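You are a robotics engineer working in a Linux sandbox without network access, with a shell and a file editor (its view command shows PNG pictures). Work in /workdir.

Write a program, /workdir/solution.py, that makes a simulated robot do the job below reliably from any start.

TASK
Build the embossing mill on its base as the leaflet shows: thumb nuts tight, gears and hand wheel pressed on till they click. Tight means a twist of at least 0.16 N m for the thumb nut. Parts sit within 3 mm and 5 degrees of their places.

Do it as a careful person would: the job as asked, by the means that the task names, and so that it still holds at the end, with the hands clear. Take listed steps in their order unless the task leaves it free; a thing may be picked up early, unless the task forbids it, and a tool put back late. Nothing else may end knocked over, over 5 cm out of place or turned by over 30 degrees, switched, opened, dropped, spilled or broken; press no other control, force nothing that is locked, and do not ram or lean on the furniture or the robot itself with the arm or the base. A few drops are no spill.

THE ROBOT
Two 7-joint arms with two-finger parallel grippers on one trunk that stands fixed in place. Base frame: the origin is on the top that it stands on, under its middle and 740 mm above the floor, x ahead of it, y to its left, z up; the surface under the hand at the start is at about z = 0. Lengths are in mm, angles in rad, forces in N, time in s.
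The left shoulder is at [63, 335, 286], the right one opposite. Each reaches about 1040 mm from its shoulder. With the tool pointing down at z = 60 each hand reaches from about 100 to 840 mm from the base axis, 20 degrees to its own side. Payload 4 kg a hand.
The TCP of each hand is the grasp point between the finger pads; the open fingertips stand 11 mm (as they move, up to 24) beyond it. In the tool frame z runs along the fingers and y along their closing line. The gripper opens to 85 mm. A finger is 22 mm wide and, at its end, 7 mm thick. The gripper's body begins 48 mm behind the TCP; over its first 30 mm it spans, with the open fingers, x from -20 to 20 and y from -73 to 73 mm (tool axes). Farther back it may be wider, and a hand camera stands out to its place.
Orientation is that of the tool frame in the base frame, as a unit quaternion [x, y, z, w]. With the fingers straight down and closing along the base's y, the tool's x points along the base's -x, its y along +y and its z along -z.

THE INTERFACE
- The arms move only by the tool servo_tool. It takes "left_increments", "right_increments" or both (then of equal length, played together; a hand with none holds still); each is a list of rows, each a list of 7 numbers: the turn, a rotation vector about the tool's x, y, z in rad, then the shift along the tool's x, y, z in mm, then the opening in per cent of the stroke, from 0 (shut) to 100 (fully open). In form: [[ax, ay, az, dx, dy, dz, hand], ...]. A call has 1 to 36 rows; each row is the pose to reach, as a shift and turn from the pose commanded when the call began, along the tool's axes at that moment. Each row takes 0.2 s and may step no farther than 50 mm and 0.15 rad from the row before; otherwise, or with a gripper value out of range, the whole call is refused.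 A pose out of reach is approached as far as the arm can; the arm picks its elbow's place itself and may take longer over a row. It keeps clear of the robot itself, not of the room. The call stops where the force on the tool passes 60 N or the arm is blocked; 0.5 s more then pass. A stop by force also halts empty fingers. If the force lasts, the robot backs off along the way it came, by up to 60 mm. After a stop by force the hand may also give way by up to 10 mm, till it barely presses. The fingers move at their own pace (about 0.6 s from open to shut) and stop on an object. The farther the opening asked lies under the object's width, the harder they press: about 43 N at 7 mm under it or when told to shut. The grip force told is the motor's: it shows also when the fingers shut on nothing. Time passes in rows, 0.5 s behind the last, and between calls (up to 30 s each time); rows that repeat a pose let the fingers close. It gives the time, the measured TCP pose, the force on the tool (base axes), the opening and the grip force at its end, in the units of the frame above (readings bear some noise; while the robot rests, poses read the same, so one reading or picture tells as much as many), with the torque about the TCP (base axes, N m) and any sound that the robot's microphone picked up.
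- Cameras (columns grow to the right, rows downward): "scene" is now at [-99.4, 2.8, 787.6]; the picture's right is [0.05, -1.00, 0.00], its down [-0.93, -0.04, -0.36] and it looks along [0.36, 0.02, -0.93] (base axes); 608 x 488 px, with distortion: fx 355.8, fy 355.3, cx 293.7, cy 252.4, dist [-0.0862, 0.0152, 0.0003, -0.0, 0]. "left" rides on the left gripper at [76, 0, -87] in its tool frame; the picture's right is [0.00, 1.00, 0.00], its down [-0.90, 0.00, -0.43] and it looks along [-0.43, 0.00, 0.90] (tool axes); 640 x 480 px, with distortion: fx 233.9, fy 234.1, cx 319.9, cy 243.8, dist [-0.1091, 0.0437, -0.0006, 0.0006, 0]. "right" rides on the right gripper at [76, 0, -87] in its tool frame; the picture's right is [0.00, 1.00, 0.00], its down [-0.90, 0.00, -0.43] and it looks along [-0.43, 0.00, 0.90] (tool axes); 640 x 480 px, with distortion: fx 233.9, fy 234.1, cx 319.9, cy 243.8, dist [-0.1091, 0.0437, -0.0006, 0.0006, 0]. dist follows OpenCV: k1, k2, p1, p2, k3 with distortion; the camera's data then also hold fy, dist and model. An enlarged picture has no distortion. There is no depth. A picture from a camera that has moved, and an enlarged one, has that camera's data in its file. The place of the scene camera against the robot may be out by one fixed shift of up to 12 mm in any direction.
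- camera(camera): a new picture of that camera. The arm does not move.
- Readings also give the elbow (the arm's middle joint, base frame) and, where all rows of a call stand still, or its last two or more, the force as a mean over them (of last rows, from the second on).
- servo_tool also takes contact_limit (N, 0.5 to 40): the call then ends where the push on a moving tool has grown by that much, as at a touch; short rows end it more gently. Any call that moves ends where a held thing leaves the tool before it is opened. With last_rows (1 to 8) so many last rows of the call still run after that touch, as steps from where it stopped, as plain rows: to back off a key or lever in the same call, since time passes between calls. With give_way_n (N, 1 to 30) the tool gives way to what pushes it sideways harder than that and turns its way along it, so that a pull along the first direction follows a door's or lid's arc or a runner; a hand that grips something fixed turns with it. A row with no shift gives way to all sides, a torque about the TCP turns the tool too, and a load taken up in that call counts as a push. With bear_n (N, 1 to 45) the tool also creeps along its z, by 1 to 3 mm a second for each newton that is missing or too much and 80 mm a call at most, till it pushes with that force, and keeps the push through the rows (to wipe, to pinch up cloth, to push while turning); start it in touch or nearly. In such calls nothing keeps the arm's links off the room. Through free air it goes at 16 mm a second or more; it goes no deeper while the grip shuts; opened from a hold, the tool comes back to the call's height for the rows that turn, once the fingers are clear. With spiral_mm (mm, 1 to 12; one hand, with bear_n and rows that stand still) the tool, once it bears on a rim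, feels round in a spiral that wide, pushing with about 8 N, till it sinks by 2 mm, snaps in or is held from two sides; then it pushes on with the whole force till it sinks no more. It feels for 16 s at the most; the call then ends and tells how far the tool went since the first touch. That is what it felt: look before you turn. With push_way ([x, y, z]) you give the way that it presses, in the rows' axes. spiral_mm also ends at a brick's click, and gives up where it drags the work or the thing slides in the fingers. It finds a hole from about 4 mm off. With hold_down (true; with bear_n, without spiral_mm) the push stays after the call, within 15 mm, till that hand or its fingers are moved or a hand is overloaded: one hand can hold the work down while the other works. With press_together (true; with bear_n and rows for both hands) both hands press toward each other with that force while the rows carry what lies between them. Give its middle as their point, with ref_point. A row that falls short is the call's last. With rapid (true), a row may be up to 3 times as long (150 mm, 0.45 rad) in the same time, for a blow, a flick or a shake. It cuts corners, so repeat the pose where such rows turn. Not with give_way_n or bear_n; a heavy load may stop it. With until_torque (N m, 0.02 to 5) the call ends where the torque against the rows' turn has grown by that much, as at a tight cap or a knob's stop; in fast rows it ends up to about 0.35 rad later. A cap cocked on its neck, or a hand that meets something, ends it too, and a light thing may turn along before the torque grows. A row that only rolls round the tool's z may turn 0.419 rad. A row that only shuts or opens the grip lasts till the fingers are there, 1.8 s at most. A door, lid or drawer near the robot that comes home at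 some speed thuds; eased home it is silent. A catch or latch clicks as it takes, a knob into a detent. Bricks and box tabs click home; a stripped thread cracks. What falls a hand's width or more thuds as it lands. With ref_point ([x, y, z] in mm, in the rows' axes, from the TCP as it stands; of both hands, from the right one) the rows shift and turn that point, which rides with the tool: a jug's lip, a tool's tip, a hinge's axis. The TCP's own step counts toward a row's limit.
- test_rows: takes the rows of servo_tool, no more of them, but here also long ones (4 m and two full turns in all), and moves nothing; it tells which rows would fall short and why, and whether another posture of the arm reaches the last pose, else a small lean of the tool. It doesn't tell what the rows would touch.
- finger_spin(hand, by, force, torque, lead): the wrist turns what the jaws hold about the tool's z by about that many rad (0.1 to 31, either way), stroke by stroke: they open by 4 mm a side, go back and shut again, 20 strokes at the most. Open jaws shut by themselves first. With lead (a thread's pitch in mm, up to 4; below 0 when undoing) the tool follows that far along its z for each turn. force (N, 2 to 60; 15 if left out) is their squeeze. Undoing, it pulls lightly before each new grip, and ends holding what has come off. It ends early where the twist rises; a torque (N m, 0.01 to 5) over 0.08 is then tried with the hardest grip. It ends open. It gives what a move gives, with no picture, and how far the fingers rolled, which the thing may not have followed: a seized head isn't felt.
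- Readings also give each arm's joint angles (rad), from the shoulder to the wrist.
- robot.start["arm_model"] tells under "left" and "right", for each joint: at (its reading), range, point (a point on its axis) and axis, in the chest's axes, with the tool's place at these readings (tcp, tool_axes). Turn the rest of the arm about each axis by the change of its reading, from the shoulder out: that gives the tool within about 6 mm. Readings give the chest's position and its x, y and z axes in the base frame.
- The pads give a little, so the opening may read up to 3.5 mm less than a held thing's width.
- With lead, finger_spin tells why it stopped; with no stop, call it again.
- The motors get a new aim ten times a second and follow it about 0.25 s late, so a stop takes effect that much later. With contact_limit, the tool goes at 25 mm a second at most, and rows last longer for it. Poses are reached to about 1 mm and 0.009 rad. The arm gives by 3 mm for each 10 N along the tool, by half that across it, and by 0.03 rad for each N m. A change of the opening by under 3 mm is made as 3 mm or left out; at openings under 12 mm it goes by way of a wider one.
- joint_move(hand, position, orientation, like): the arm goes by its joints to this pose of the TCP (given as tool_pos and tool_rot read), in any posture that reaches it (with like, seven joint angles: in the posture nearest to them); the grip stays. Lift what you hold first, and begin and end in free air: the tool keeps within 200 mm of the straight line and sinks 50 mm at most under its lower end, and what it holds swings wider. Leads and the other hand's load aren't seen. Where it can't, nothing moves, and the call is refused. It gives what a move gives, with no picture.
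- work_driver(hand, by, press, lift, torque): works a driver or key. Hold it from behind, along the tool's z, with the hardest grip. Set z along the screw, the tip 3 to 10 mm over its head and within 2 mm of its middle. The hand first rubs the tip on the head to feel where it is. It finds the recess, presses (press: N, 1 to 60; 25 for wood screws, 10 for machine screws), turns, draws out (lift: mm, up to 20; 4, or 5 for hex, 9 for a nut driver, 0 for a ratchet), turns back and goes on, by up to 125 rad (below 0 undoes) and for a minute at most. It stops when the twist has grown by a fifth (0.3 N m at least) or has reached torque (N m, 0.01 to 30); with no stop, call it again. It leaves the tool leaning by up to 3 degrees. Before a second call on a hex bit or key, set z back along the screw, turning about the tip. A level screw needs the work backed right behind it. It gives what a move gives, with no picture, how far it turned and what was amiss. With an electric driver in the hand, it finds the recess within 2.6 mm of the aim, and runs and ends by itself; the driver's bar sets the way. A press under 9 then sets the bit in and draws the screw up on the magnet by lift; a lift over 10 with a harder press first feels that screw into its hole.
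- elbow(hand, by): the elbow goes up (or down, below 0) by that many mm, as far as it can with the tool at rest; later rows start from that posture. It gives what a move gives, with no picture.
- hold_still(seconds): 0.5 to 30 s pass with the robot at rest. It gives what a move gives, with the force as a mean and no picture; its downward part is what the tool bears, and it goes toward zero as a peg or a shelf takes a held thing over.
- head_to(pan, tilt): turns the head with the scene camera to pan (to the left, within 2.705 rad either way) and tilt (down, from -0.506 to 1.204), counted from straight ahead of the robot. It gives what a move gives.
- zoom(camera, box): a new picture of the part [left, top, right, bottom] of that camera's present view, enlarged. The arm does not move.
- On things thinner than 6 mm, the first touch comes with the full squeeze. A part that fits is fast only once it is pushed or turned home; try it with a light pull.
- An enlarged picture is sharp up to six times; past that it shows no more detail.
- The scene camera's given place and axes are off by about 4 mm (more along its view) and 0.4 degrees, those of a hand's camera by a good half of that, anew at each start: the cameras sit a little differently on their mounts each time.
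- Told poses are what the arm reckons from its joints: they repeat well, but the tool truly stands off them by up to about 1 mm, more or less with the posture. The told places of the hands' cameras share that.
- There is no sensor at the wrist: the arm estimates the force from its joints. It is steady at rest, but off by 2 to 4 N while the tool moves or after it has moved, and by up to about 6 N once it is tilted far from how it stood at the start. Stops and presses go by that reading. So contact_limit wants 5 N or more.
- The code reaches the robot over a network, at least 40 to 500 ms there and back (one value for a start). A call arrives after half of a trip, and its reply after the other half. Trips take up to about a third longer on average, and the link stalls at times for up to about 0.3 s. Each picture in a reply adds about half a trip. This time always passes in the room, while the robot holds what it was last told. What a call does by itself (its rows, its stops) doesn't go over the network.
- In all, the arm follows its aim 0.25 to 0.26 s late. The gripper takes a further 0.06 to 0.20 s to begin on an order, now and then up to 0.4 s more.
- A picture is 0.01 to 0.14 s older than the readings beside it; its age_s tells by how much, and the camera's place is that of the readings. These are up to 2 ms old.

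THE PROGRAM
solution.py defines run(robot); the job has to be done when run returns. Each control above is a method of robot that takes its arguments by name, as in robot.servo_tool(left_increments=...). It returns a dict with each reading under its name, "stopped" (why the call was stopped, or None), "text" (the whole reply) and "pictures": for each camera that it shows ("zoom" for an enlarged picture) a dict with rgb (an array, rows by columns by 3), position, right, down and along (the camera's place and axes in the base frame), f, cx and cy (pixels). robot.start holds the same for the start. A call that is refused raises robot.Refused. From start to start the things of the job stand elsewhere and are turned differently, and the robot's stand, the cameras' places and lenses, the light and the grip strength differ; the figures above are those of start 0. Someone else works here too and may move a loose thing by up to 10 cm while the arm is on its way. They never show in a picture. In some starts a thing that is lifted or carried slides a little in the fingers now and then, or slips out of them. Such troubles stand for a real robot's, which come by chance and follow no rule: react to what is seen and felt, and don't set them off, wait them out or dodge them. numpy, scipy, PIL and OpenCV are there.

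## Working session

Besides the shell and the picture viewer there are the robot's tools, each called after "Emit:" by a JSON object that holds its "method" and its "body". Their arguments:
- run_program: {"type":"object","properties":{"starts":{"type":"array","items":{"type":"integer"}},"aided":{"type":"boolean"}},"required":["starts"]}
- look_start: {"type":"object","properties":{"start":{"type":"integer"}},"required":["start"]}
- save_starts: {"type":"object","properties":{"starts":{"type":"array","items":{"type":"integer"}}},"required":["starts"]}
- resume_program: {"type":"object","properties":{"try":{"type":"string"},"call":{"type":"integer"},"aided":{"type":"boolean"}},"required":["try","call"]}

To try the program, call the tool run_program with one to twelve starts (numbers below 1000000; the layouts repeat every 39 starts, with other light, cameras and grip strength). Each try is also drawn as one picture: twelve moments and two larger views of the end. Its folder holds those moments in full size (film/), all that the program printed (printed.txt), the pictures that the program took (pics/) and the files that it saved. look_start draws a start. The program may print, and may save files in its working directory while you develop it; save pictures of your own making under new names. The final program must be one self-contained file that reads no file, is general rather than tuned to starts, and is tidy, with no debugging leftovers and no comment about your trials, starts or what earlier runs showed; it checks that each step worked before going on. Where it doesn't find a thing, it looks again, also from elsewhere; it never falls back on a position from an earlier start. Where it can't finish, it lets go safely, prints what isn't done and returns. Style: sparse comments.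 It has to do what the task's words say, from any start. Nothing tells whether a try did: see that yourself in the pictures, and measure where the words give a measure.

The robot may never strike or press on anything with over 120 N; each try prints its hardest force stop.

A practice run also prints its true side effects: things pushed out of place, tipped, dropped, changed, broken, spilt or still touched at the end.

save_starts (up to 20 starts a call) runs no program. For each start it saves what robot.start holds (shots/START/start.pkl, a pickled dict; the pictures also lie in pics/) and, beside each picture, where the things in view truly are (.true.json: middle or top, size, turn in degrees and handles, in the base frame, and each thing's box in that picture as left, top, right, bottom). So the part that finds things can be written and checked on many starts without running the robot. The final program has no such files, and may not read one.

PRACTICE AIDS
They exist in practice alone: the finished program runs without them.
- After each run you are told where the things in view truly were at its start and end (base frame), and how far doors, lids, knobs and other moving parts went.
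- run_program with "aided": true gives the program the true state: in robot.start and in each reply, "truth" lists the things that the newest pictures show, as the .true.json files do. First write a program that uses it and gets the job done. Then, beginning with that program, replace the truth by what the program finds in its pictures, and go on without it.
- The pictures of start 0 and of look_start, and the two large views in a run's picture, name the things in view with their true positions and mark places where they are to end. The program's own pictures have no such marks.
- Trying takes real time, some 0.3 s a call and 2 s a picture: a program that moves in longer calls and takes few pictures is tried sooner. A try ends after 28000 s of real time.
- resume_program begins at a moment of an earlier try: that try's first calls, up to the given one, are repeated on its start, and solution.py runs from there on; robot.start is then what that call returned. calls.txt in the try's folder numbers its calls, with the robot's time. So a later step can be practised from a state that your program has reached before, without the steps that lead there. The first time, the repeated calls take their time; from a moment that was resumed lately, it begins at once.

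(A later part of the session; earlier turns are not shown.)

```bash
cd /workdir; cat src/00_head.py src/10_shapes.py src/20_vision.py src/30_parts.py
```

```text
"""Builds the embossing mill: finds each part, plans a grasp that also suits its seat, fits it and checks it."""
import collections
import copy
import functools
import itertools

import cv2
import numpy as np
from numpy import pi
from numpy.linalg import inv, norm
from scipy.optimize import least_squares
from scipy.spatial.transform import Rotation

X, Y, Z = np.eye(3)


class Trouble(Exception):
    """A step did not work; it may be tried again."""


def frame(R=np.eye(3), p=(0, 0, 0)):
    T = np.eye(4)
    T[:3, :3], T[:3, 3] = R, p
    return T


def shift(*p):
    return frame(p=np.ravel(p))


def turn(vector):
    return frame(Rotation.from_rotvec(vector).as_matrix())


def nudge(x):
    return shift(x[:3]) @ turn(x[3:6])


def carry(T, points):
    return np.asarray(points, float) @ T[:3, :3].T + T[:3, 3]


def unit(v):
    return v / norm(v, axis=-1, keepdims=True)


def rotvec(T):
    return Rotation.from_matrix(T[..., :3, :3]).as_rotvec()


def angle(A, B):
    """By how much two poses are turned against each other."""
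    return np.arccos(np.clip(((A[..., :3, :3] * B[..., :3, :3]).sum((-1, -2)) - 1) / 2, -1, 1))


def apart(A, B):
    return norm(A[..., :3, 3] - B[..., :3, 3], axis=-1)


def between(A, B, t):
    return frame(A[:3, :3], A[:3, 3] + t * (B[:3, 3] - A[:3, 3])) @ turn(t * rotvec(inv(A) @ B))


def spaced(lo, hi, step):
    n = max(1, int(round((hi - lo) / step)))
    return lo + (np.arange(n) + 0.5) * (hi - lo) / n


# ---------------------------------------------------------------- shapes

class Solid:
    """A box, or a cylinder along one axis, given by its bounds."""

    def __init__(self, x, y, z, axis=None, edged=True, painted=True):
        self.lo, self.hi = np.array([v if np.ndim(v) else (-v, v) for v in (x, y, z)], float).T
        self.mid, self.half = (self.lo + self.hi) / 2, (self.hi - self.lo) / 2
        self.axis, self.edged, self.painted = axis, edged, painted
        if axis is not None:
            self.across = [(axis + 1) % 3, (axis + 2) % 3]
            self.radius = self.half[self.across[0]]

    def distance(self, points):
        d = [np.abs(points[..., i] - self.mid[i]) for i in range(3)]
        if self.axis is None:
            d = [v - h for v, h in zip(d, self.half)]
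        else:
            d = [np.sqrt(sum(d[i] ** 2 for i in self.across)) - self.radius, d[self.axis] - self.half[self.axis]]
        return np.sqrt(sum(np.maximum(v, 0) ** 2 for v in d)) + np.minimum(functools.reduce(np.maximum, d), 0)

    def hides(self, points, eye, grow):
        start, way = points - self.mid, eye - points + 1e-9
        a, b = (-self.half - grow - start) / way, (self.half + grow - start) / way
        enter, leave = np.maximum(np.minimum(a, b).max(1), 0), np.minimum(np.maximum(a, b).min(1), 1)
        if self.axis is not None:
            s, w = start[:, self.across], way[:, self.across]
            t = np.clip(-(s * w).sum(1) / (w * w).sum(1), enter, leave)
            return (enter < leave) & (norm(s + t[:, None] * w, axis=1) < self.radius + grow)
        return enter < leave

    def ring(self, angles):
        u, v = np.eye(3)[self.across]
        return np.outer(np.cos(angles), u) + np.outer(np.sin(angles), v)

    def corners(self):
        if self.axis is None:
            return self.mid + self.half * np.array(list(itertools.product((-1, 1), repeat=3)))
        rim = self.mid + self.radius * self.ring(spaced(0, 2 * pi, 0.3))
        along = np.eye(3)[self.axis] * self.half
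        return np.vstack([rim - along, rim + along])

    def edges(self, step):
        if self.axis is None:
            pairs = itertools.combinations(self.corners(), 2)
            return np.vstack([segment(a, b, step, 1.5) for a, b in pairs if np.count_nonzero(np.abs(a - b) > 1e-6) == 1])
        angles = spaced(0, 2 * pi, min(step / self.radius, 0.26))
        along = np.eye(3)[self.axis] * self.half
        return np.vstack([np.c_[self.mid + s * along + self.radius * self.ring(angles), self.ring(angles + pi / 2)] for s in (-1, 1)])

    def flanks(self, eye, step):
        d = (eye - self.mid)[self.across]
        if norm(d) < 1.05 * self.radius:
            return np.zeros((0, 6))
        angles = np.arctan2(d[1], d[0]) + np.array([-1, 1]) * np.arccos(self.radius / norm(d))
        along = np.eye(3)[self.axis] * self.half
        return np.vstack([segment(p - along, p + along, step, 0.7) for p in self.mid + self.radius * self.ring(angles)])

    def skin(self, step):
        grid = [np.linspace(a, b, int(np.ceil((b - a) / step)) + 1) for a, b in zip(self.lo, self.hi)]
        points = np.stack(np.meshgrid(*grid), -1).reshape(-1, 3)
        points = points[np.abs(self.distance(points)) < 1e-6]
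        if self.axis is None:
            return points
        rim = self.radius * self.ring(spaced(0, 2 * pi, min(step / self.radius, 0.8)))
        axis = self.mid + np.outer(grid[self.axis] - self.mid[self.axis], np.eye(3)[self.axis])
        return np.vstack([points, (axis[:, None] + rim).reshape(-1, 3)])


def rod(radius, z, x=0.0, y=0.0, **more):
    return Solid((x - radius, x + radius), (y - radius, y + radius), z, axis=2, **more)


def axle(radius, y, z=0.0, **more):
    return Solid(radius, y, (z - radius, z + radius), axis=1, **more)


def segment(a, b, step, trim=0.0):
    a, b = np.array(a, float), np.array(b, float)
    length = norm(b - a)
    trim = min(trim, length / 3)
    points = a + np.outer(spaced(trim, length - trim, step), (b - a) / length)
    return np.c_[points, np.tile((b - a) / length, (len(points), 1))]


def polygon(corners, step, trim=0.0):
    return np.vstack([segment(a, b, step, trim) for a, b in zip(corners, np.roll(corners, 1, 0))])


class Shape:
    """Solids less cuts, with the edges that a picture shows of them (rows of point and direction)."""

    def __init__(self, solids, cuts=(), lines=(), step=2.0):
        self.solids, self.cuts, self.step = solids, cuts, step
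        edges = np.vstack([np.zeros((0, 6))] + [s.edges(step) for s in [*solids, *cuts] if s.edged])
        keep = np.abs(self.distance(edges[:, :3])) < 0.05
        for cut in cuts:
            keep &= cut.distance(edges[:, :3]) > -0.05
            if cut.axis == 1:
                keep &= norm((edges[:, :3] - cut.mid)[:, cut.across], axis=1) > cut.radius - 0.05
        self.edges = np.vstack([edges[keep], *lines])
        self.corners = np.vstack([s.corners() for s in solids])
        self.box = Solid(*zip(self.corners.min(0), self.corners.max(0)))
        self.mid, self.radius = self.box.mid, norm(self.corners - self.box.mid, axis=1).max()

    def skin(self):
        return np.vstack([s.skin(np.clip(s.half.min() / 3, 4, 8)) for s in self.solids])

    def distance(self, points):
        return functools.reduce(np.minimum, (s.distance(points) for s in self.solids))

    def hides(self, points, eye, grow):
        hidden = self.box.hides(points, eye, grow + 0.2)
        if hidden.any():
            hidden[hidden] = np.any([s.hides(points[hidden], eye, grow) & (s.distance(eye) > 8) for s in self.solids], 0)
        return hidden

    def outline(self, eye):
        round_ones = [s.flanks(eye, self.step) for s in self.solids if s.edged and s.axis is not None]
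        edges = np.vstack([self.edges, *round_ones])
        return edges[~self.hides(edges[:, :3], eye, -0.15)]


def distances(points, obstacles, limit):
    """From each point to the nearest of the (shape, pose) obstacles, told up to the limit."""
    flat = np.ascontiguousarray(points.reshape(-1, 3).T)
    least, lo, hi = np.full(flat.shape[1], float(limit)), flat.min(1), flat.max(1)
    poses = np.array([pose for _, pose in obstacles]).reshape(-1, 4, 4)
    mids, halves = (np.array([getattr(shape.box, a) for shape, _ in obstacles]).reshape(-1, 3, 1) for a in ('mid', 'half'))
    centres, extents = poses[:, :3, 3] + (poses[:, :3, :3] @ mids)[..., 0], (np.abs(poses[:, :3, :3]) @ halves)[..., 0] + limit
    for i in np.flatnonzero(((centres + extents > lo) & (centres - extents < hi)).all(1)):
        local = poses[i, :3, :3].T @ (flat - poses[i, :3, 3:])
        x, y, z = np.abs(local - mids[i]) < halves[i] + limit
        near = np.flatnonzero(x & y & z)
        if len(near):
            least[near] = np.minimum(least[near], obstacles[i][0].distance(local[:, near].T))
    return least.reshape(points.shape[:-1])


def block(x, y, z, axis=None):
    return Shape([Solid(x, y, z, axis, edged=False)])


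def strut(a, b, radius):
    z = unit(np.subtract(b, a))
    x = unit(np.cross(np.eye(3)[np.argmin(np.abs(z))], z))
    return block(radius, radius, (0, norm(np.subtract(b, a))), 2), frame(np.c_[x, np.cross(z, x), z], a)


# ---------------------------------------------------------------- pictures

def camera_frame(picture):
    axes = np.array([picture['right'], picture['down'], picture['along']]).T
    return frame(Rotation.from_matrix(axes).as_matrix(), picture['position'])


class View:
    """An enlarged (so undistorted) picture, and the things known to stand in its way."""

    def __init__(self, picture, correction=np.eye(4), blockers=()):
        self.told = camera_frame(picture)
        self.pose = self.told @ correction
        self.f, self.centre = picture['f'], np.array([picture['cx'], picture['cy']])
        self.image = cv2.GaussianBlur(picture['rgb'].astype(np.float32), (0, 0), 0.8)
        self.size = np.array(self.image.shape[1::-1])
        self.blockers = list(blockers)

    @property
    def eye(self):
        return self.pose[:3, 3]

    def project(self, points):
        c = (points - self.eye) @ self.pose[:3, :3]
        return self.f * c[..., :2] / np.maximum(c[..., 2:], 1.0) + self.centre

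    def ground(self, pixels, height):
        rays = ((pixels - self.centre) / self.f) @ self.pose[:3, :2].T + self.pose[:3, 2]
        return self.eye + rays * (height - self.eye[2]) / np.minimum(rays[..., 2:], -0.02)

    def window(self, zoom, corner):
        part = copy.copy(self)
        part.f, part.centre = self.f * zoom, (self.centre + 0.5) * zoom - 0.5 - corner
        return part

    def sample(self, pixels):
        return cv2.remap(self.image, pixels.astype(np.float32), None, cv2.INTER_LINEAR, borderMode=cv2.BORDER_REPLICATE)

    def shows(self, points, others=()):
        pixels = self.project(points)
        seen = ((pixels > 3) & (pixels < self.size - 4)).all(1)
        for shape, pose in [*self.blockers, *others]:
            index = np.flatnonzero(seen)
            if len(index):
                local = inv(pose)
                seen[index] = ~shape.hides(carry(local, points[index]), carry(local, self.eye), 0.5)
        return seen


def find_edges(view, shape, pose, reach, others=()):
    """For each visible edge point: the picture's edge within reach (mm) across it, and how clear that is."""
    edges = shape.outline(carry(inv(pose), view.eye))
    edges = edges[view.shows(carry(pose, edges[:, :3]), others)]
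    scale = view.f / norm(carry(pose, shape.mid) - view.eye)
    pixels = view.project(carry(pose, edges[:, :3]))
    along = view.project(carry(pose, edges[:, :3] + 0.1 * edges[:, 3:])) - pixels
    keep = norm(along, axis=1) > 0.02 * scale
    points, pixels, along = edges[keep, :3], pixels[keep], unit(along[keep])
    normal = along[:, ::-1] * (1, -1)
    if not len(points):
        return points, normal, np.zeros(0), np.zeros(0), np.zeros(0), scale
    n = int(np.clip(np.ceil(reach * scale), 2, 60))
    offsets = np.arange(-n - 2, n + 3)
    across = pixels[:, None] + normal[:, None] * offsets[:, None]
    profile = np.mean([view.sample(across + k * along[:, None]) for k in (-1.5, 0, 1.5)], 0)
    slope = norm(profile[:, 2:] - profile[:, :-2], axis=2) / np.sqrt(profile[:, 1:-1].mean(2) / 128 + 0.1)
    before, here, after = slope[:, :-2], slope[:, 1:-1], slope[:, 2:]
    clear = np.where((here >= before) & (here > after), here ** 2 / (here ** 2 + 12.0 ** 2), 0)
    best = np.argmax(clear * np.exp(-(offsets[2:-2] / n) ** 2), 1)
    before, here, after, clear = (a[np.arange(len(best)), best] for a in (before, here, after, clear))
    offset = best - n + np.clip(0.5 * (after - before) / np.maximum(2 * here - before - after, 1e-6), -0.5, 0.5)
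    return points, normal, (normal * pixels).sum(1) + offset, clear, offset, scale


def align(views, shape, poses_of, sigma, reaches, others=()):
    """The parameters, spread by sigma about zero, for which poses_of lays the shape on the views' edges."""
    sigma = np.asarray(sigma, float)
    x = np.zeros(len(sigma))
    for reach in reaches:
        found = [find_edges(v, shape, T, reach, others) for v, T in zip(views, poses_of(x))]
        weight = np.concatenate([f[3] for f in found])
        if weight.sum() < 5:
            break
        width = np.concatenate([np.full(len(f[3]), max(0.3 * reach, 0.6 / f[5])) for f in found])

        def misses(x):
            return np.concatenate([((v.project(carry(T, f[0])) * f[1]).sum(1) - f[2]) / f[5]
                                   for v, T, f in zip(views, poses_of(x), found)]) / width

        miss = misses(x)
        J = np.stack([(misses(x + step) - miss) * 1e3 for step in np.diag(sigma) * 1e-3], 1)
        u = np.zeros(len(x))
        for _ in range(6):
            w = 0.3 * weight / (1 + (miss + J @ u) ** 2) ** 1.5
            u = -np.linalg.solve(J.T @ (J * w[:, None]) + np.eye(len(x)), J.T @ (w * miss) + x / sigma)
        x = x + u * sigma
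    return x


def fit_pose(views, shape, pose, sigma, reaches, axes=np.eye(4), others=()):
    """The pose moved onto the views' edges; sigma holds for shifts and turns along the given axes."""
    pivot = frame(axes[:3, :3], carry(pose, shape.mid))
    rest = inv(pivot) @ pose
    x = align(views, shape, lambda x: [pivot @ nudge(x) @ rest] * len(views), sigma, reaches, others)
    return pivot @ nudge(x) @ rest


def edge_score(view, shape, pose, others=()):
    """How much of the visible outline lies on edges, each direction counting alike, and what share of it is visible."""
    points, normal, _, clear, offset, scale = find_edges(view, shape, pose, 1.0, others)
    if len(points) < 8:
        return 0.0, 0.0
    on_edge = np.sqrt(clear) * np.exp(-(offset / max(0.6 * scale, 1.3)) ** 2)
    alike = ((normal @ normal.T) ** 8).mean(1)
    return np.average(on_edge, weights=1 / (alike + 0.1)), len(points) / len(shape.outline(carry(inv(pose), view.eye)))


# ---------------------------------------------------------------- the kit
# Mill frame: origin under the middle of the base, x along the feed, y along the rollers, the gears at -y.

PLATE, POST_TOP, PEG_TOP, LOWER_AXIS, UPPER_AXIS, TOOTH = 14.0, 144.0, 34.0, 54.0, 94.0, 2 * pi / 22
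THREAD, PITCH, TWIST = 8.0, 1.25, 0.24
POSTS = [(x, y) for y in (70, -70) for x in (30, -30)]
TRIANGLE = np.array([[0, -94, PLATE], [8, -85, PLATE], [-8, -85, PLATE]])
HALF_TURN = [np.eye(4), turn(Z * pi)]


def rolls(axis, n):
    return [turn(axis * 2 * pi * k / n) for k in range(n)]


class Pinch:
    """Two opposite faces, or lines, that the pads can take: their middle, closing axis, width and extent."""

    def __init__(self, middle, axis, width, half, pose=np.eye(4)):
        grid = np.stack(np.meshgrid(*[spaced(-h, h, 1.5) for h in half]), -1).reshape(-1, 3)
        self.points, self.axis, self.width = carry(pose, grid + middle), pose[:3, :3] @ axis, width


def box_pinches(solid):
    return [Pinch(solid.mid, axis, 2 * solid.half @ axis, solid.half * (1 - axis)) for axis in np.eye(3) if solid.half @ axis < 36]


def disc_pinches(radius, z, flat):
    middle, half = Z * np.mean(z), (z[1] - z[0]) / 2
    across = [Pinch(middle, Y, 2 * radius, (flat, 0, half), T) for T in rolls(Z, 24)[:12]]
    return across + [Pinch(middle, Z, 2 * half, (0.7 * radius, 0.7 * radius, 0))]


class Kind:
    """A sort of part. twins: turns that leave it as good on its seat; rests: how it can lie, the usual way first;
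    span: the turn after which it looks the same lying so; entry: its way out of the seat until it is free;
    drop: how far above the seat it may be let go; bare: how far the fingertips stay above its underside."""

    def __init__(self, name, colour, shape, pinches=(), twins=HALF_TURN, rests=(), span=pi, entry=0.0, drop=0.0, trim='steel',
                 lookalikes=HALF_TURN[:1], bare=1.5):
        self.name, self.colour, self.trim, self.shape, self.pinches = name, colour, trim, shape, pinches
        self.twins, self.span, self.entry, self.drop, self.lookalikes, self.bare = twins, span, entry, drop, lookalikes, bare
        self.rests = []
        for vector in [0 * Z, *rests]:
            T = turn(vector) @ shift(-shape.mid)
            self.rests.append(shift(0, 0, -carry(T, shape.corners)[:, 2].min()) @ T)

    def rest_of(self, pose):
        return int(np.argmax([max((rest @ T)[2, :3] @ pose[2, :3] for T in self.twins) for rest in self.rests]))

    def height(self, pose):
        return max(carry(pose, s.corners())[:, 2].max() for s in self.shape.solids if s.painted)


def bar(name, colour, height, grooves, flips, **more):
    body = Solid(42, 10, (0, height))
    cuts = [rod(4.7, (0, height), x) for x in (-30, 30)] + [axle(6.3, 10, z) for z in grooves]
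    lips = [segment((x, -10, z), (x, 10, z), 2, 1.5) for x in (-6.3, 6.3) for z in grooves]
    twins = HALF_TURN + [shift(0, 0, height) @ turn(X * pi) @ T for T in HALF_TURN if flips]
    rests = [Y * pi / 2, X * pi / 2] + [X * pi] * (not flips)
    return Kind(name, colour, Shape([body], cuts, lips), box_pinches(body), twins, rests, **more)


def roller(name, colour, end, **more):
    ends = [axle(6, (59, 83), painted=False), axle(6, (-83, -59), painted=False), axle(4.5, (-end, -83), painted=False)]
    leans = [turn(Y * a) for a in (0, 0.17, -0.17, 0.34, -0.34)]
    pinches = [Pinch(0 * X, X, 31.2, (0, 45, 0), T) for T in leans]
    return Kind(name, colour, Shape([axle(16.3, 59)] + ends), pinches, leans, span=2 * pi, lookalikes=HALF_TURN, **more)


def gear(name, colour, entry):
    angles = (np.arange(22)[:, None] * TOOTH + [-0.09, -0.035, 0.035, 0.09]).ravel()
    rim = np.tile([18, 21.5, 21.5, 18], 22)[:, None] * np.c_[np.cos(angles), np.sin(angles), 0 * angles]
    shape = Shape([rod(21.3, (0, 12), edged=False)], [rod(4.9, (0, 12))], [polygon(rim + Z * z, 2) for z in (0, 12)])
    return Kind(name, colour, shape, disc_pinches(20.2, (0, 12), 4.5), rolls(Z, 22), span=TOOTH, entry=entry, lookalikes=rolls(Z, 44)[:2])


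def base_shape():
    solids = [Solid(79.6, 94.6, (0, PLATE))]
    for x, y in POSTS:
        a, b = np.sign([x, y])
        solids += [rod(4, (PLATE, POST_TOP - 2), x, y, painted=False), rod(2.9, (POST_TOP - 2, POST_TOP), x, y, painted=False),
                   rod(4, (PLATE, PEG_TOP - 3), 50 * a, 36 * b, painted=False), rod(5, (PLATE, 16), 68 * a, 83 * b, painted=False)]
    return Shape(solids, step=3)


TABLE_TOP, HANDLE = Solid(27, 57, (48, 55)), Solid(8, 25, (8, 32), painted=False)
BASE = Kind('base', 'plate', base_shape())
LEAFLET = Shape([Solid((0, 25), 211, (0, 297), edged=False), Solid((25, 110), 150, (50, 200), edged=False)])
FEED_TABLE = Kind('feed table', 'grey', Shape([TABLE_TOP, Solid(6, 48, (24, 48)), Solid(14, 48, (0, 24))], step=3),
                  box_pinches(TABLE_TOP)[:1] + box_pinches(Solid(14, 48, (0, 24)))[:1], entry=PEG_TOP - PLATE, drop=2)
CHEEK = bar('side cheek', 'green', 40, [40], False, entry=POST_TOP - PLATE, drop=8)
WHITE_BEARING = bar('white bearing', 'white', 40, [0, 40], True, entry=POST_TOP - 54, drop=4)
BLACK_BEARING = bar('black bearing', 'black', 18, [0], False, entry=POST_TOP - 94, drop=12)
PAD = bar('pressure pad', 'red', 8, [], True, entry=POST_TOP - 112, drop=4)
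PLAIN_ROLLER = roller('plain roller', 'steel', 113, entry=22, drop=22)
PATTERNED_ROLLER = roller('patterned roller', 'brass', 95, entry=16, drop=3)
BRIDGE = Kind('top bridge', 'green', Shape([Solid(42, 82, (0, 8)), HANDLE], [rod(4.7, (0, 8), x, y) for x, y in POSTS], step=3),
              box_pinches(HANDLE)[:1], entry=POST_TOP - 120, drop=2, trim='black')
NUT = Kind('thumb nut', 'brass', Shape([rod(12.8, (6, 18)), rod(10, (0, 6))], [rod(4.35, (0, 18))]),
           disc_pinches(12.8, (6, 18), 2), rolls(Z, 24), [X * pi], span=0.01, entry=POST_TOP - 128, bare=4.5)
YELLOW_GEAR, BLUE_GEAR = gear('yellow gear', 'yellow', 12), gear('blue gear', 'blue', 30)
WHEEL = Kind('hand wheel', 'pink', Shape([rod(28, (4, 18)), rod(9, (0, 4)), rod(3.7, (18, 24), 19, edged=False, painted=False),
                                          rod(6.8, (24, 40), 19, painted=False)], [rod(4.9, (0, 18))]),
             disc_pinches(28, (4, 18), 3), rolls(Z, 24), span=2 * pi, entry=18, trim='black')


def on_shaft(y, z):
    return shift(0, y, z) @ turn(X * pi / 2)


STEPS = [
    (FEED_TABLE, [shift(x, 0, PLATE) for x in (50, -50)]),
    (CHEEK, [shift(0, y, PLATE) for y in (70, -70)]),
    (PLAIN_ROLLER, [shift(0, 0, LOWER_AXIS)]),
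    (WHITE_BEARING, [shift(0, y, 54) for y in (70, -70)]),
    (PATTERNED_ROLLER, [shift(0, 0, UPPER_AXIS)]),
    (BLACK_BEARING, [shift(0, y, 94) for y in (70, -70)]),
    (PAD, [shift(0, y, 112) for y in (70, -70)]),
    (BRIDGE, [shift(0, 0, 120)]),
    (NUT, [shift(x, y, 128) for x, y in POSTS]),
    (YELLOW_GEAR, [on_shaft(-83, UPPER_AXIS) @ turn(Z * TOOTH / 2)]),
    (BLUE_GEAR, [on_shaft(-83, LOWER_AXIS)]),
    (WHEEL, [on_shaft(-95, LOWER_AXIS)]),
]
CRADLE_HEIGHT = 6.0
CRADLE = Shape([Solid(54, y, (0, z), edged=False) for y, z in ((52, CRADLE_HEIGHT), ((34, 46), 9), ((-46, -34), 9))])
for cradled in (PLAIN_ROLLER, PATTERNED_ROLLER):
    cradled.rests = [shift(0, 0, 15.6 + CRADLE_HEIGHT), shift(0, 0, 15.6)]
```

```bash
cd /workdir; cat src/40_detect.py src/50_arm.py
```

```text
# ---------------------------------------------------------------- finding things

# Ranges of lightness, redness and blueness, as logarithms of the ratio to the bench top's own colour.
COLOURS = {
    'bench': ((-0.9, 0.3), (-0.05, 0.05), (-0.04, 0.05)),
    'white': ((0.15, 1.2), (0.07, 0.22), (-0.24, -0.09)),
    'grey': ((-0.25, 0.42), (0.09, 0.22), (-0.16, -0.04)),
    'steel': ((-0.35, 0.65), (0.09, 0.24), (-0.2, -0.04)),
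    'black': ((-2.5, -0.2), (0.09, 0.25), (-0.18, -0.02)),
    'green': ((-0.9, 0.5), (-0.55, -0.15), (-0.3, -0.08)),
    'red': ((-1.8, 0.0), (0.75, 1.8), (-0.35, -0.03)),
    'brass': ((-0.9, 0.4), (0.22, 0.5), (-1.3, -0.5)),
    'yellow': ((-0.3, 0.7), (0.2, 0.55), (-1.9, -0.6)),
    'blue': ((-1.2, 0.0), (-0.7, -0.15), (0.22, 0.8)),
    'pink': ((-0.9, 0.3), (0.5, 1.1), (0.03, 0.4)),
}


def shades(rgb):
    log = np.log(rgb + 8)
    return np.stack([log[..., 1], log[..., 0] - log[..., 1], log[..., 2] - log[..., 1]], -1)


def paint(mask, view, corners, value):
    if (carry(inv(view.pose), corners)[:, 2] > 5).any():
        pixels = np.clip(view.project(corners), -2e4, 2e4)
        cv2.fillConvexPoly(mask, cv2.convexHull(np.round(pixels * 4).astype(np.int32)), value, shift=2)


class Colours:
    """Tells for each pixel of a view how well it goes with each colour."""

    def __init__(self, view, over_bench):
        self.view, self.over_bench, self.masks = view, over_bench, {}
        shade = shades(view.image)
        some = shade[self.free(0) > 0][::7] if self.free(0).sum() > 500 else shade[::5, ::5].reshape(-1, 3)
        blueness = some[:, 2] - some[:, 1]
        shade -= np.median(some[blueness >= min(np.median(blueness), np.percentile(blueness, 85) - 0.05)], 0)
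        miss = {}
        for name, ranges in COLOURS.items():
            lo, hi = np.array(ranges, np.float32).T
            off = np.maximum(np.maximum(lo - shade, shade - hi), 0) / np.float32([0.12, 0.035, 0.035])
            miss[name] = norm(off, axis=-1)
        least = np.min(list(miss.values()), 0)
        self.fits = {name: np.exp(-(m - least) ** 2) for name, m in miss.items()}
        self.fits['plate'], self.fits['white'] = self.fits['white'], self.fits['white'] * self.paler(shade)

    def paler(self, shade):
        """How clearly each pixel is paler than the bench round it, which glare can bleach too."""
        pale = np.clip(128 + 150 * (shade @ np.float32([1, 1, -1])) * self.free(0), 0, 255)
        zoom = 0.15 * norm(self.view.ground(self.view.size / 2, 0) - self.view.eye) / self.view.f
        small = cv2.resize(np.uint8(pale), tuple(np.clip(self.view.size * zoom, 4, 300).astype(int)), interpolation=cv2.INTER_AREA)
        around = cv2.resize(cv2.medianBlur(small, 15), tuple(self.view.size))
        return np.where(self.free(0) > 0, np.clip((pale - around) / 12, 0, 1), 1)

    def free(self, height):
        """The pixels through which a thing of this height on the bench could be seen."""
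        level = int(np.ceil(height / 20)) * 20
        if level not in self.masks:
            pixels = np.stack(np.meshgrid(*[spaced(4, n - 5, 5) for n in self.view.size]), -1)
            points = self.view.ground(pixels.reshape(-1, 2), level)
            seen = self.over_bench(points)
            seen[seen] = self.view.shows(points[seen])
            self.masks[level] = cv2.resize(np.float32(seen.reshape(pixels.shape[:2])), tuple(self.view.size), interpolation=cv2.INTER_NEAREST)
        return self.masks[level]

    def layers(self, kind, free):
        return cv2.merge([self.fits[kind.colour], free, free * (1 - self.fits[kind.trim])])

    def stencil(self, shape, pose, zoom, corner, size):
        """Weights over the painted faces, the bare ends and the band round the outline, in a window of the shrunken view."""
        window = self.view.window(zoom, corner)
        faces, whole = np.zeros((2, size, size), np.uint8)
        for solid in sorted(shape.solids, key=lambda s: carry(pose, s.mid)[2]):
            corners = carry(pose, solid.corners())
            paint(whole, window, corners, 1)
            paint(faces, window, corners, int(solid.painted))
            if solid.painted:
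                on_side = solid.axis is not None and abs(pose[2, solid.axis]) < 0.7
                paint(faces, window, corners[(corners[:, 2] > corners[:, 2].max() - 3) | on_side], 4)
        band = cv2.dilate(whole, np.ones((7, 7), np.uint8)) - whole
        return [np.float32(m / max(m.sum(), 1)) for m in (faces, whole * (faces == 0), band)]

    def matches(self, kind, rest, near, reach):
        """Poses in which the part, lying in this rest, would explain the patches of its colour; the best first."""
        view, shape = self.view, kind.shape
        middle, free = carry(rest, shape.mid), self.free(kind.height(rest))
        zoom = min(1.0, norm(near - view.eye) / view.f / np.clip(shape.radius / 30, 1.0, 2.5))
        layers = cv2.resize(self.layers(kind, free), None, fx=zoom, fy=zoom, interpolation=cv2.INTER_AREA)
        rows, columns = np.nonzero(cv2.blur(layers[..., 0] * layers[..., 1], (5, 5)) > 0.8)
        spots = view.ground((np.c_[columns, rows] + 0.5) / zoom - 0.5, middle[2])
        spots = spots[norm(spots[:, :2] - near[:2], axis=1) < reach]
        cell, yaws, found = max(50.0, shape.radius), spaced(0, kind.span, max(0.1, 8 / shape.radius)), []
        while len(spots):
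            spot = spots[norm(spots - spots[0], axis=1) < cell].mean(0)
            spots = spots[1:][norm(spots[1:] - spot, axis=1) > cell]
            scale = zoom * view.f / ((spot - view.eye) @ view.pose[:3, 2])
            half, play = int(1.3 * shape.radius * scale) + 6, int(cell * scale)
            corner = np.round((view.project(spot) + 0.5) * zoom - 0.5).astype(int) - half
            hit, seen, wrong = cv2.split(cv2.warpAffine(layers, np.c_[np.eye(2), play - corner], (2 * (half + play) + 1,) * 2))
            hit = hit * seen + (0.2 + 0.5 * hit) * (1 - seen)
            scores = []
            for yaw in yaws:
                faces, ends, band = self.stencil(shape, shift(spot * (1, 1, 0)) @ turn(Z * yaw) @ rest, zoom, corner, 2 * half + 1)
                score = cv2.matchTemplate(hit, faces - band, cv2.TM_CCORR)
                scores.append(score - 0.3 * cv2.matchTemplate(wrong, ends, cv2.TM_CCORR) if ends.any() else score)
            best, which = np.max(scores, 0), np.argmax(scores, 0)
            while best.max() > 0.25:
                row, column = np.unravel_index(best.argmax(), best.shape)
                place = view.ground(view.project(spot) + (np.array([column, row]) - play) / zoom, middle[2])
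                found.append((best[row, column], place, yaws[which[row, column]]))
                cv2.circle(best, (int(column), int(row)), int(max(20, 0.6 * shape.radius) * scale), 0, -1)
        distinct = []
        for score, place, yaw in sorted(found, key=lambda f: -f[0]):
            if all(norm(place - other) > max(20, 0.6 * shape.radius) for _, other, _ in distinct):
                distinct.append((score, place, yaw))
        return [(score, shift(place * (1, 1, 0)) @ turn(Z * yaw) @ rest) for score, place, yaw in distinct]

    def score(self, kind, pose):
        """How well the colour fills the outline and stops at it, and the share of the part that is in sight."""
        view, shape = self.view, kind.shape
        spot, free = carry(pose, shape.mid), self.free(kind.height(pose))
        zoom = min(1.0, norm(spot - view.eye) / view.f / 1.2)
        half = int(1.3 * shape.radius * zoom * view.f / max((spot - view.eye) @ view.pose[:3, 2], 60)) + 6
        corner = np.round((view.project(spot) + 0.5) * zoom - 0.5).astype(int) - half
        faces, ends, band = self.stencil(shape, pose, zoom, corner, 2 * half + 1)
        M = np.c_[zoom * np.eye(2), (zoom - 1) / 2 - corner]
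        hit, seen, wrong = cv2.split(cv2.warpAffine(self.layers(kind, free), M, faces.shape))
        share = (seen * faces).sum()
        inside, outside = (hit * seen * faces).sum() / max(share, 0.01), (hit * (0.6 + 0.4 * seen) * band).sum()
        return inside - outside - 0.3 * (wrong * ends).sum(), share


# ---------------------------------------------------------------- the robot's build

def fingertip(gap):
    """How far the fingers reach past the TCP at this opening."""
    return np.sqrt(57.5 ** 2 - (gap / 2 - 5.5) ** 2) - 33


@functools.lru_cache(None)
def hand_shape(gap):
    g, tip = gap / 2, fingertip(gap)
    finger = [(11, (g, g + 7.5), (tip - 38, tip)), (7.5, (g, g + 13.5), (tip - 40, tip - 7)), (14, (g, g + 33), (tip - 60, tip - 40)),
              (19.5, (min(g, 7 + g / 3), g + 13), (-80, tip - 43)), (14, (g, g / 2 + 53), (-66, tip - 56)), (14, (0, 69), (-98, -56 - g / 4))]
    boxes = finger + [(x, (-b, -a), z) for x, (a, b), z in finger]
    boxes += [(20, 42, (-95, -48)), (30, 38, (-95, -79)), ((-58, -30), 20, (-122, -79)), ((62, 102), 16, (-120, -89)),
              ((30, 90), 12, (-122, -104)), ((30, 86), 46, (-172, -141))]
    return Shape([Solid(*box, edged=False) for box in boxes] + [rod(39, (-150, -95), edged=False), rod(47, (-175, -141), edged=False)])


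COLUMN = Shape([rod(48, (0, 240), edged=False), rod(66, (230, 335), edged=False), Solid((-72, 0), 44, (0, 90), edged=False)])


def mast(pan):
    T = turn(Z * pan)
    return [(block(47, 47, (0, 100), 2), T), (block((-75, 82), 28, (92, 118)), T), (block((-200, -50), 70, (650, 850)), T),
            strut(carry(T, (-10, 0, 100)), carry(T, (-138, 0, 660)), 32)]


def zyz(R):
    """Both sets of angles about z, y and z that make up each rotation."""
    a = np.c_[np.arctan2(R[:, 1, 2], R[:, 0, 2]), np.arccos(np.clip(R[:, 2, 2], -1, 1)), np.arctan2(R[:, 2, 1], -R[:, 2, 0])]
    return a, a * (1, -1, 1) + (pi, 0, pi)


class Chain:
    """An arm's kinematics; joint angles come in rows."""

    def __init__(self, model, chest):
        self.at, (self.lo, self.hi) = np.array(model['at']), np.array(model['range']).T
        self.point, axis = carry(chest, model['point']), unit(np.array(model['axis'])) @ chest[:3, :3].T
        self.axis, self.cross = axis, np.array([np.cross(np.eye(3), a) for a in axis])
        self.tool = chest @ frame(Rotation.from_matrix(np.array(model['tool_axes']).T).as_matrix(), model['tcp'])
        upright, P, A = (a[0] for a in self.fk(np.zeros(7)))
        self.upright, self.sign = upright[:3, :3], np.sign(A.sum(1))
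        self.shoulder = np.r_[P[0, :2], P[1, 2]]
        self.upper, self.fore, self.hand = P[3, 2] - P[1, 2], P[5, 2] - P[3, 2], upright[2, 3] - P[5, 2]

    def fk(self, q):
        q = np.atleast_2d(q) - self.at
        steps = np.eye(3) + np.sin(q)[..., None, None] * self.cross + (1 - np.cos(q))[..., None, None] * (self.cross @ self.cross)
        R, t, P, A = np.eye(3), 0, np.empty((len(q), 7, 3)), np.empty((len(q), 7, 3))
        for i in range(7):
            P[:, i], A[:, i] = R @ self.point[i] + t, R @ self.axis[i]
            R = R @ steps[:, i]
            t = P[:, i] - R @ self.point[i]
        T = np.tile(np.eye(4), (len(q), 1, 1))
        T[:, :3, :3], T[:, :3, 3] = R, t
        return T @ self.tool, P, A

    def reach(self, q, goal, steps=2):
        """The nearest joint angles for the goal, which is how the arm itself follows a row, and the miss that is left."""
        for k in range(steps + 1):
            T, P, A = self.fk(q)
            R = goal[:3, :3] @ T[:, :3, :3].transpose(0, 2, 1)
            miss = np.hstack([(goal[:3, 3] - T[:, :3, 3]) / 300, (R[:, [2, 0, 1], [1, 2, 0]] - R[:, [1, 2, 0], [2, 0, 1]]) / 2])
            if k == steps:
                return q, 300 * norm(miss, axis=1)
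            arms, i, j = (T[:, None, :3, 3] - P) / 300, [1, 2, 0], [2, 0, 1]
            J = np.concatenate([A[..., i] * arms[..., j] - A[..., j] * arms[..., i], A], 2)
            step = (J @ np.linalg.solve(J.transpose(0, 2, 1) @ J + 1e-4 * np.eye(6), miss[..., None]))[..., 0]
            q = q + step * np.minimum(1, 0.5 / (np.abs(step).max(1, keepdims=True) + 1e-9))

    def follow(self, q, poses):
        """Joint angles along the poses, for each of the first postures; nan from where the arm cannot follow."""
        track = [np.atleast_2d(q)]
        alive = np.ones(len(track[0]), bool)
        for pose in poses:
            q = np.full_like(track[0], np.nan)
            if alive.any():
                ahead, miss = self.reach(track[-1][alive], pose)
                good = (miss < 1.5) & self.within(ahead) & (np.abs(ahead - track[-1][alive]).max(1) < 0.6)
                alive[alive] = good
                q[alive] = ahead[good]
            track.append(q)
        return np.stack(track, 1)

    def within(self, q):
        return ((q > self.lo + 0.05) & (q < self.hi - 0.05)).all(-1) & (q[..., 3] > 0.3)

    def postures(self, goal):
        """Joint angles for the goal with the elbow up or swung aside."""
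        wrist = goal[:3, 3] - self.hand * goal[:3, 2] - self.shoulder
        bend = (wrist @ wrist - self.upper ** 2 - self.fore ** 2) / (2 * self.upper * self.fore)
        if not np.cos(self.hi[3]) < bend < 0.97:
            return np.zeros((0, 7))
        bend = np.arccos(bend)
        lean = np.arctan2(norm(wrist[:2]), wrist[2]) - np.arctan2(self.fore * np.sin(bend), self.upper + self.fore * np.cos(bend))
        swings = np.array([0, 0.2, -0.2, 0.45, -0.45, 0.75, -0.75, 1.1, -1.1])
        upper = Rotation.from_rotvec(np.outer(swings, unit(wrist))) * Rotation.from_euler('ZY', [np.arctan2(wrist[1], wrist[0]), lean])
        fore = (upper * Rotation.from_rotvec(Y * bend)).inv().as_matrix() @ goal[:3, :3] @ self.upright.T
        q = np.vstack([np.c_[a, np.full(len(a), bend), b] for a in zyz(upper.as_matrix()) for b in zyz(fore)]) * self.sign
        q = (q + pi) % (2 * pi) - pi
        q, miss = self.reach(q[(np.abs(q[:, 2]) < 2.2) & (np.abs(q[:, 4]) < 2.2)], goal)
        return q[(miss < 1) & self.within(q)]

    def clearance(self, q, obstacles):
        """The room that is left round the links, up to 60 mm, for joint angles of any shape."""
        T, P, _ = self.fk(np.nan_to_num(q.reshape(-1, 7)))
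        joints = np.stack([P[:, 1], P[:, 3], P[:, 5], P[:, 6]], 1)
        along = np.r_[np.linspace(0.4, 1, 5), np.linspace(1.15, 2, 7), np.linspace(2.3, 2.9, 3)]
        link, part = np.minimum(along.astype(int), 2), (along - np.minimum(along.astype(int), 2))[:, None]
        points = joints[:, link] * (1 - part) + joints[:, link + 1] * part
        room = np.minimum(distances(points, obstacles, 110), points[..., 2]).min(1) - 50
        own = norm(points[:, 7:] - np.clip(points[:, 7:], self.shoulder * (1, 1, 0), self.shoulder), axis=2).min(1) - 105
        return np.where(np.isnan(q[..., 0]), -1, np.minimum(room, own).reshape(q.shape[:-1]))

    def swing(self, q):
        """How far the elbow is swung from its highest place."""
        P = self.fk(q)[1]
        along = P[:, 5] - P[:, 1]
        return np.arccos(np.clip((unit(np.cross(along, P[:, 3] - P[:, 1])) * unit(np.cross(along, Z))).sum(1), -1, 1))

    def awkward(self, q):
        return self.swing(q) + np.maximum(np.abs(q) - (2.5, 1.8, 1.5, 2.35, 1.3, 1.85, 2.3), 0) @ (1, 1, 0.5, 2, 1, 2, 1)

    def column(self):
        return COLUMN, shift(self.shoulder * (1, 1, 0))

    def stood_up(self):
        return [self.column(), strut(self.shoulder, self.shoulder + (-45, 0, 470), 60)]

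    def links(self, q):
        P = self.fk(q)[1][0]
        return [strut(P[1], P[3] + 45 * unit(P[3] - P[1]), 58), strut(P[3], P[5] + 40 * unit(P[5] - P[3]), 52), strut(P[5], P[6], 47)]


def line(start, *ends, step=48.0):
    """Poses along straight moves from start through the ends, as rows may take them."""
    poses = []
    for end in ends:
        n = max(apart(start, end) / step, angle(start, end) / 0.14)
        n = int(np.ceil(n - 1e-4))
        poses += [between(start, end, k / n) for k in range(1, n + 1)]
        start = end
    return poses


def upright(yaw, tilt=0.0):
    """The tool pointing down, its fingers swung by tilt to the camera's side."""
    return turn(Z * yaw) @ turn(Y * (pi + tilt))
```

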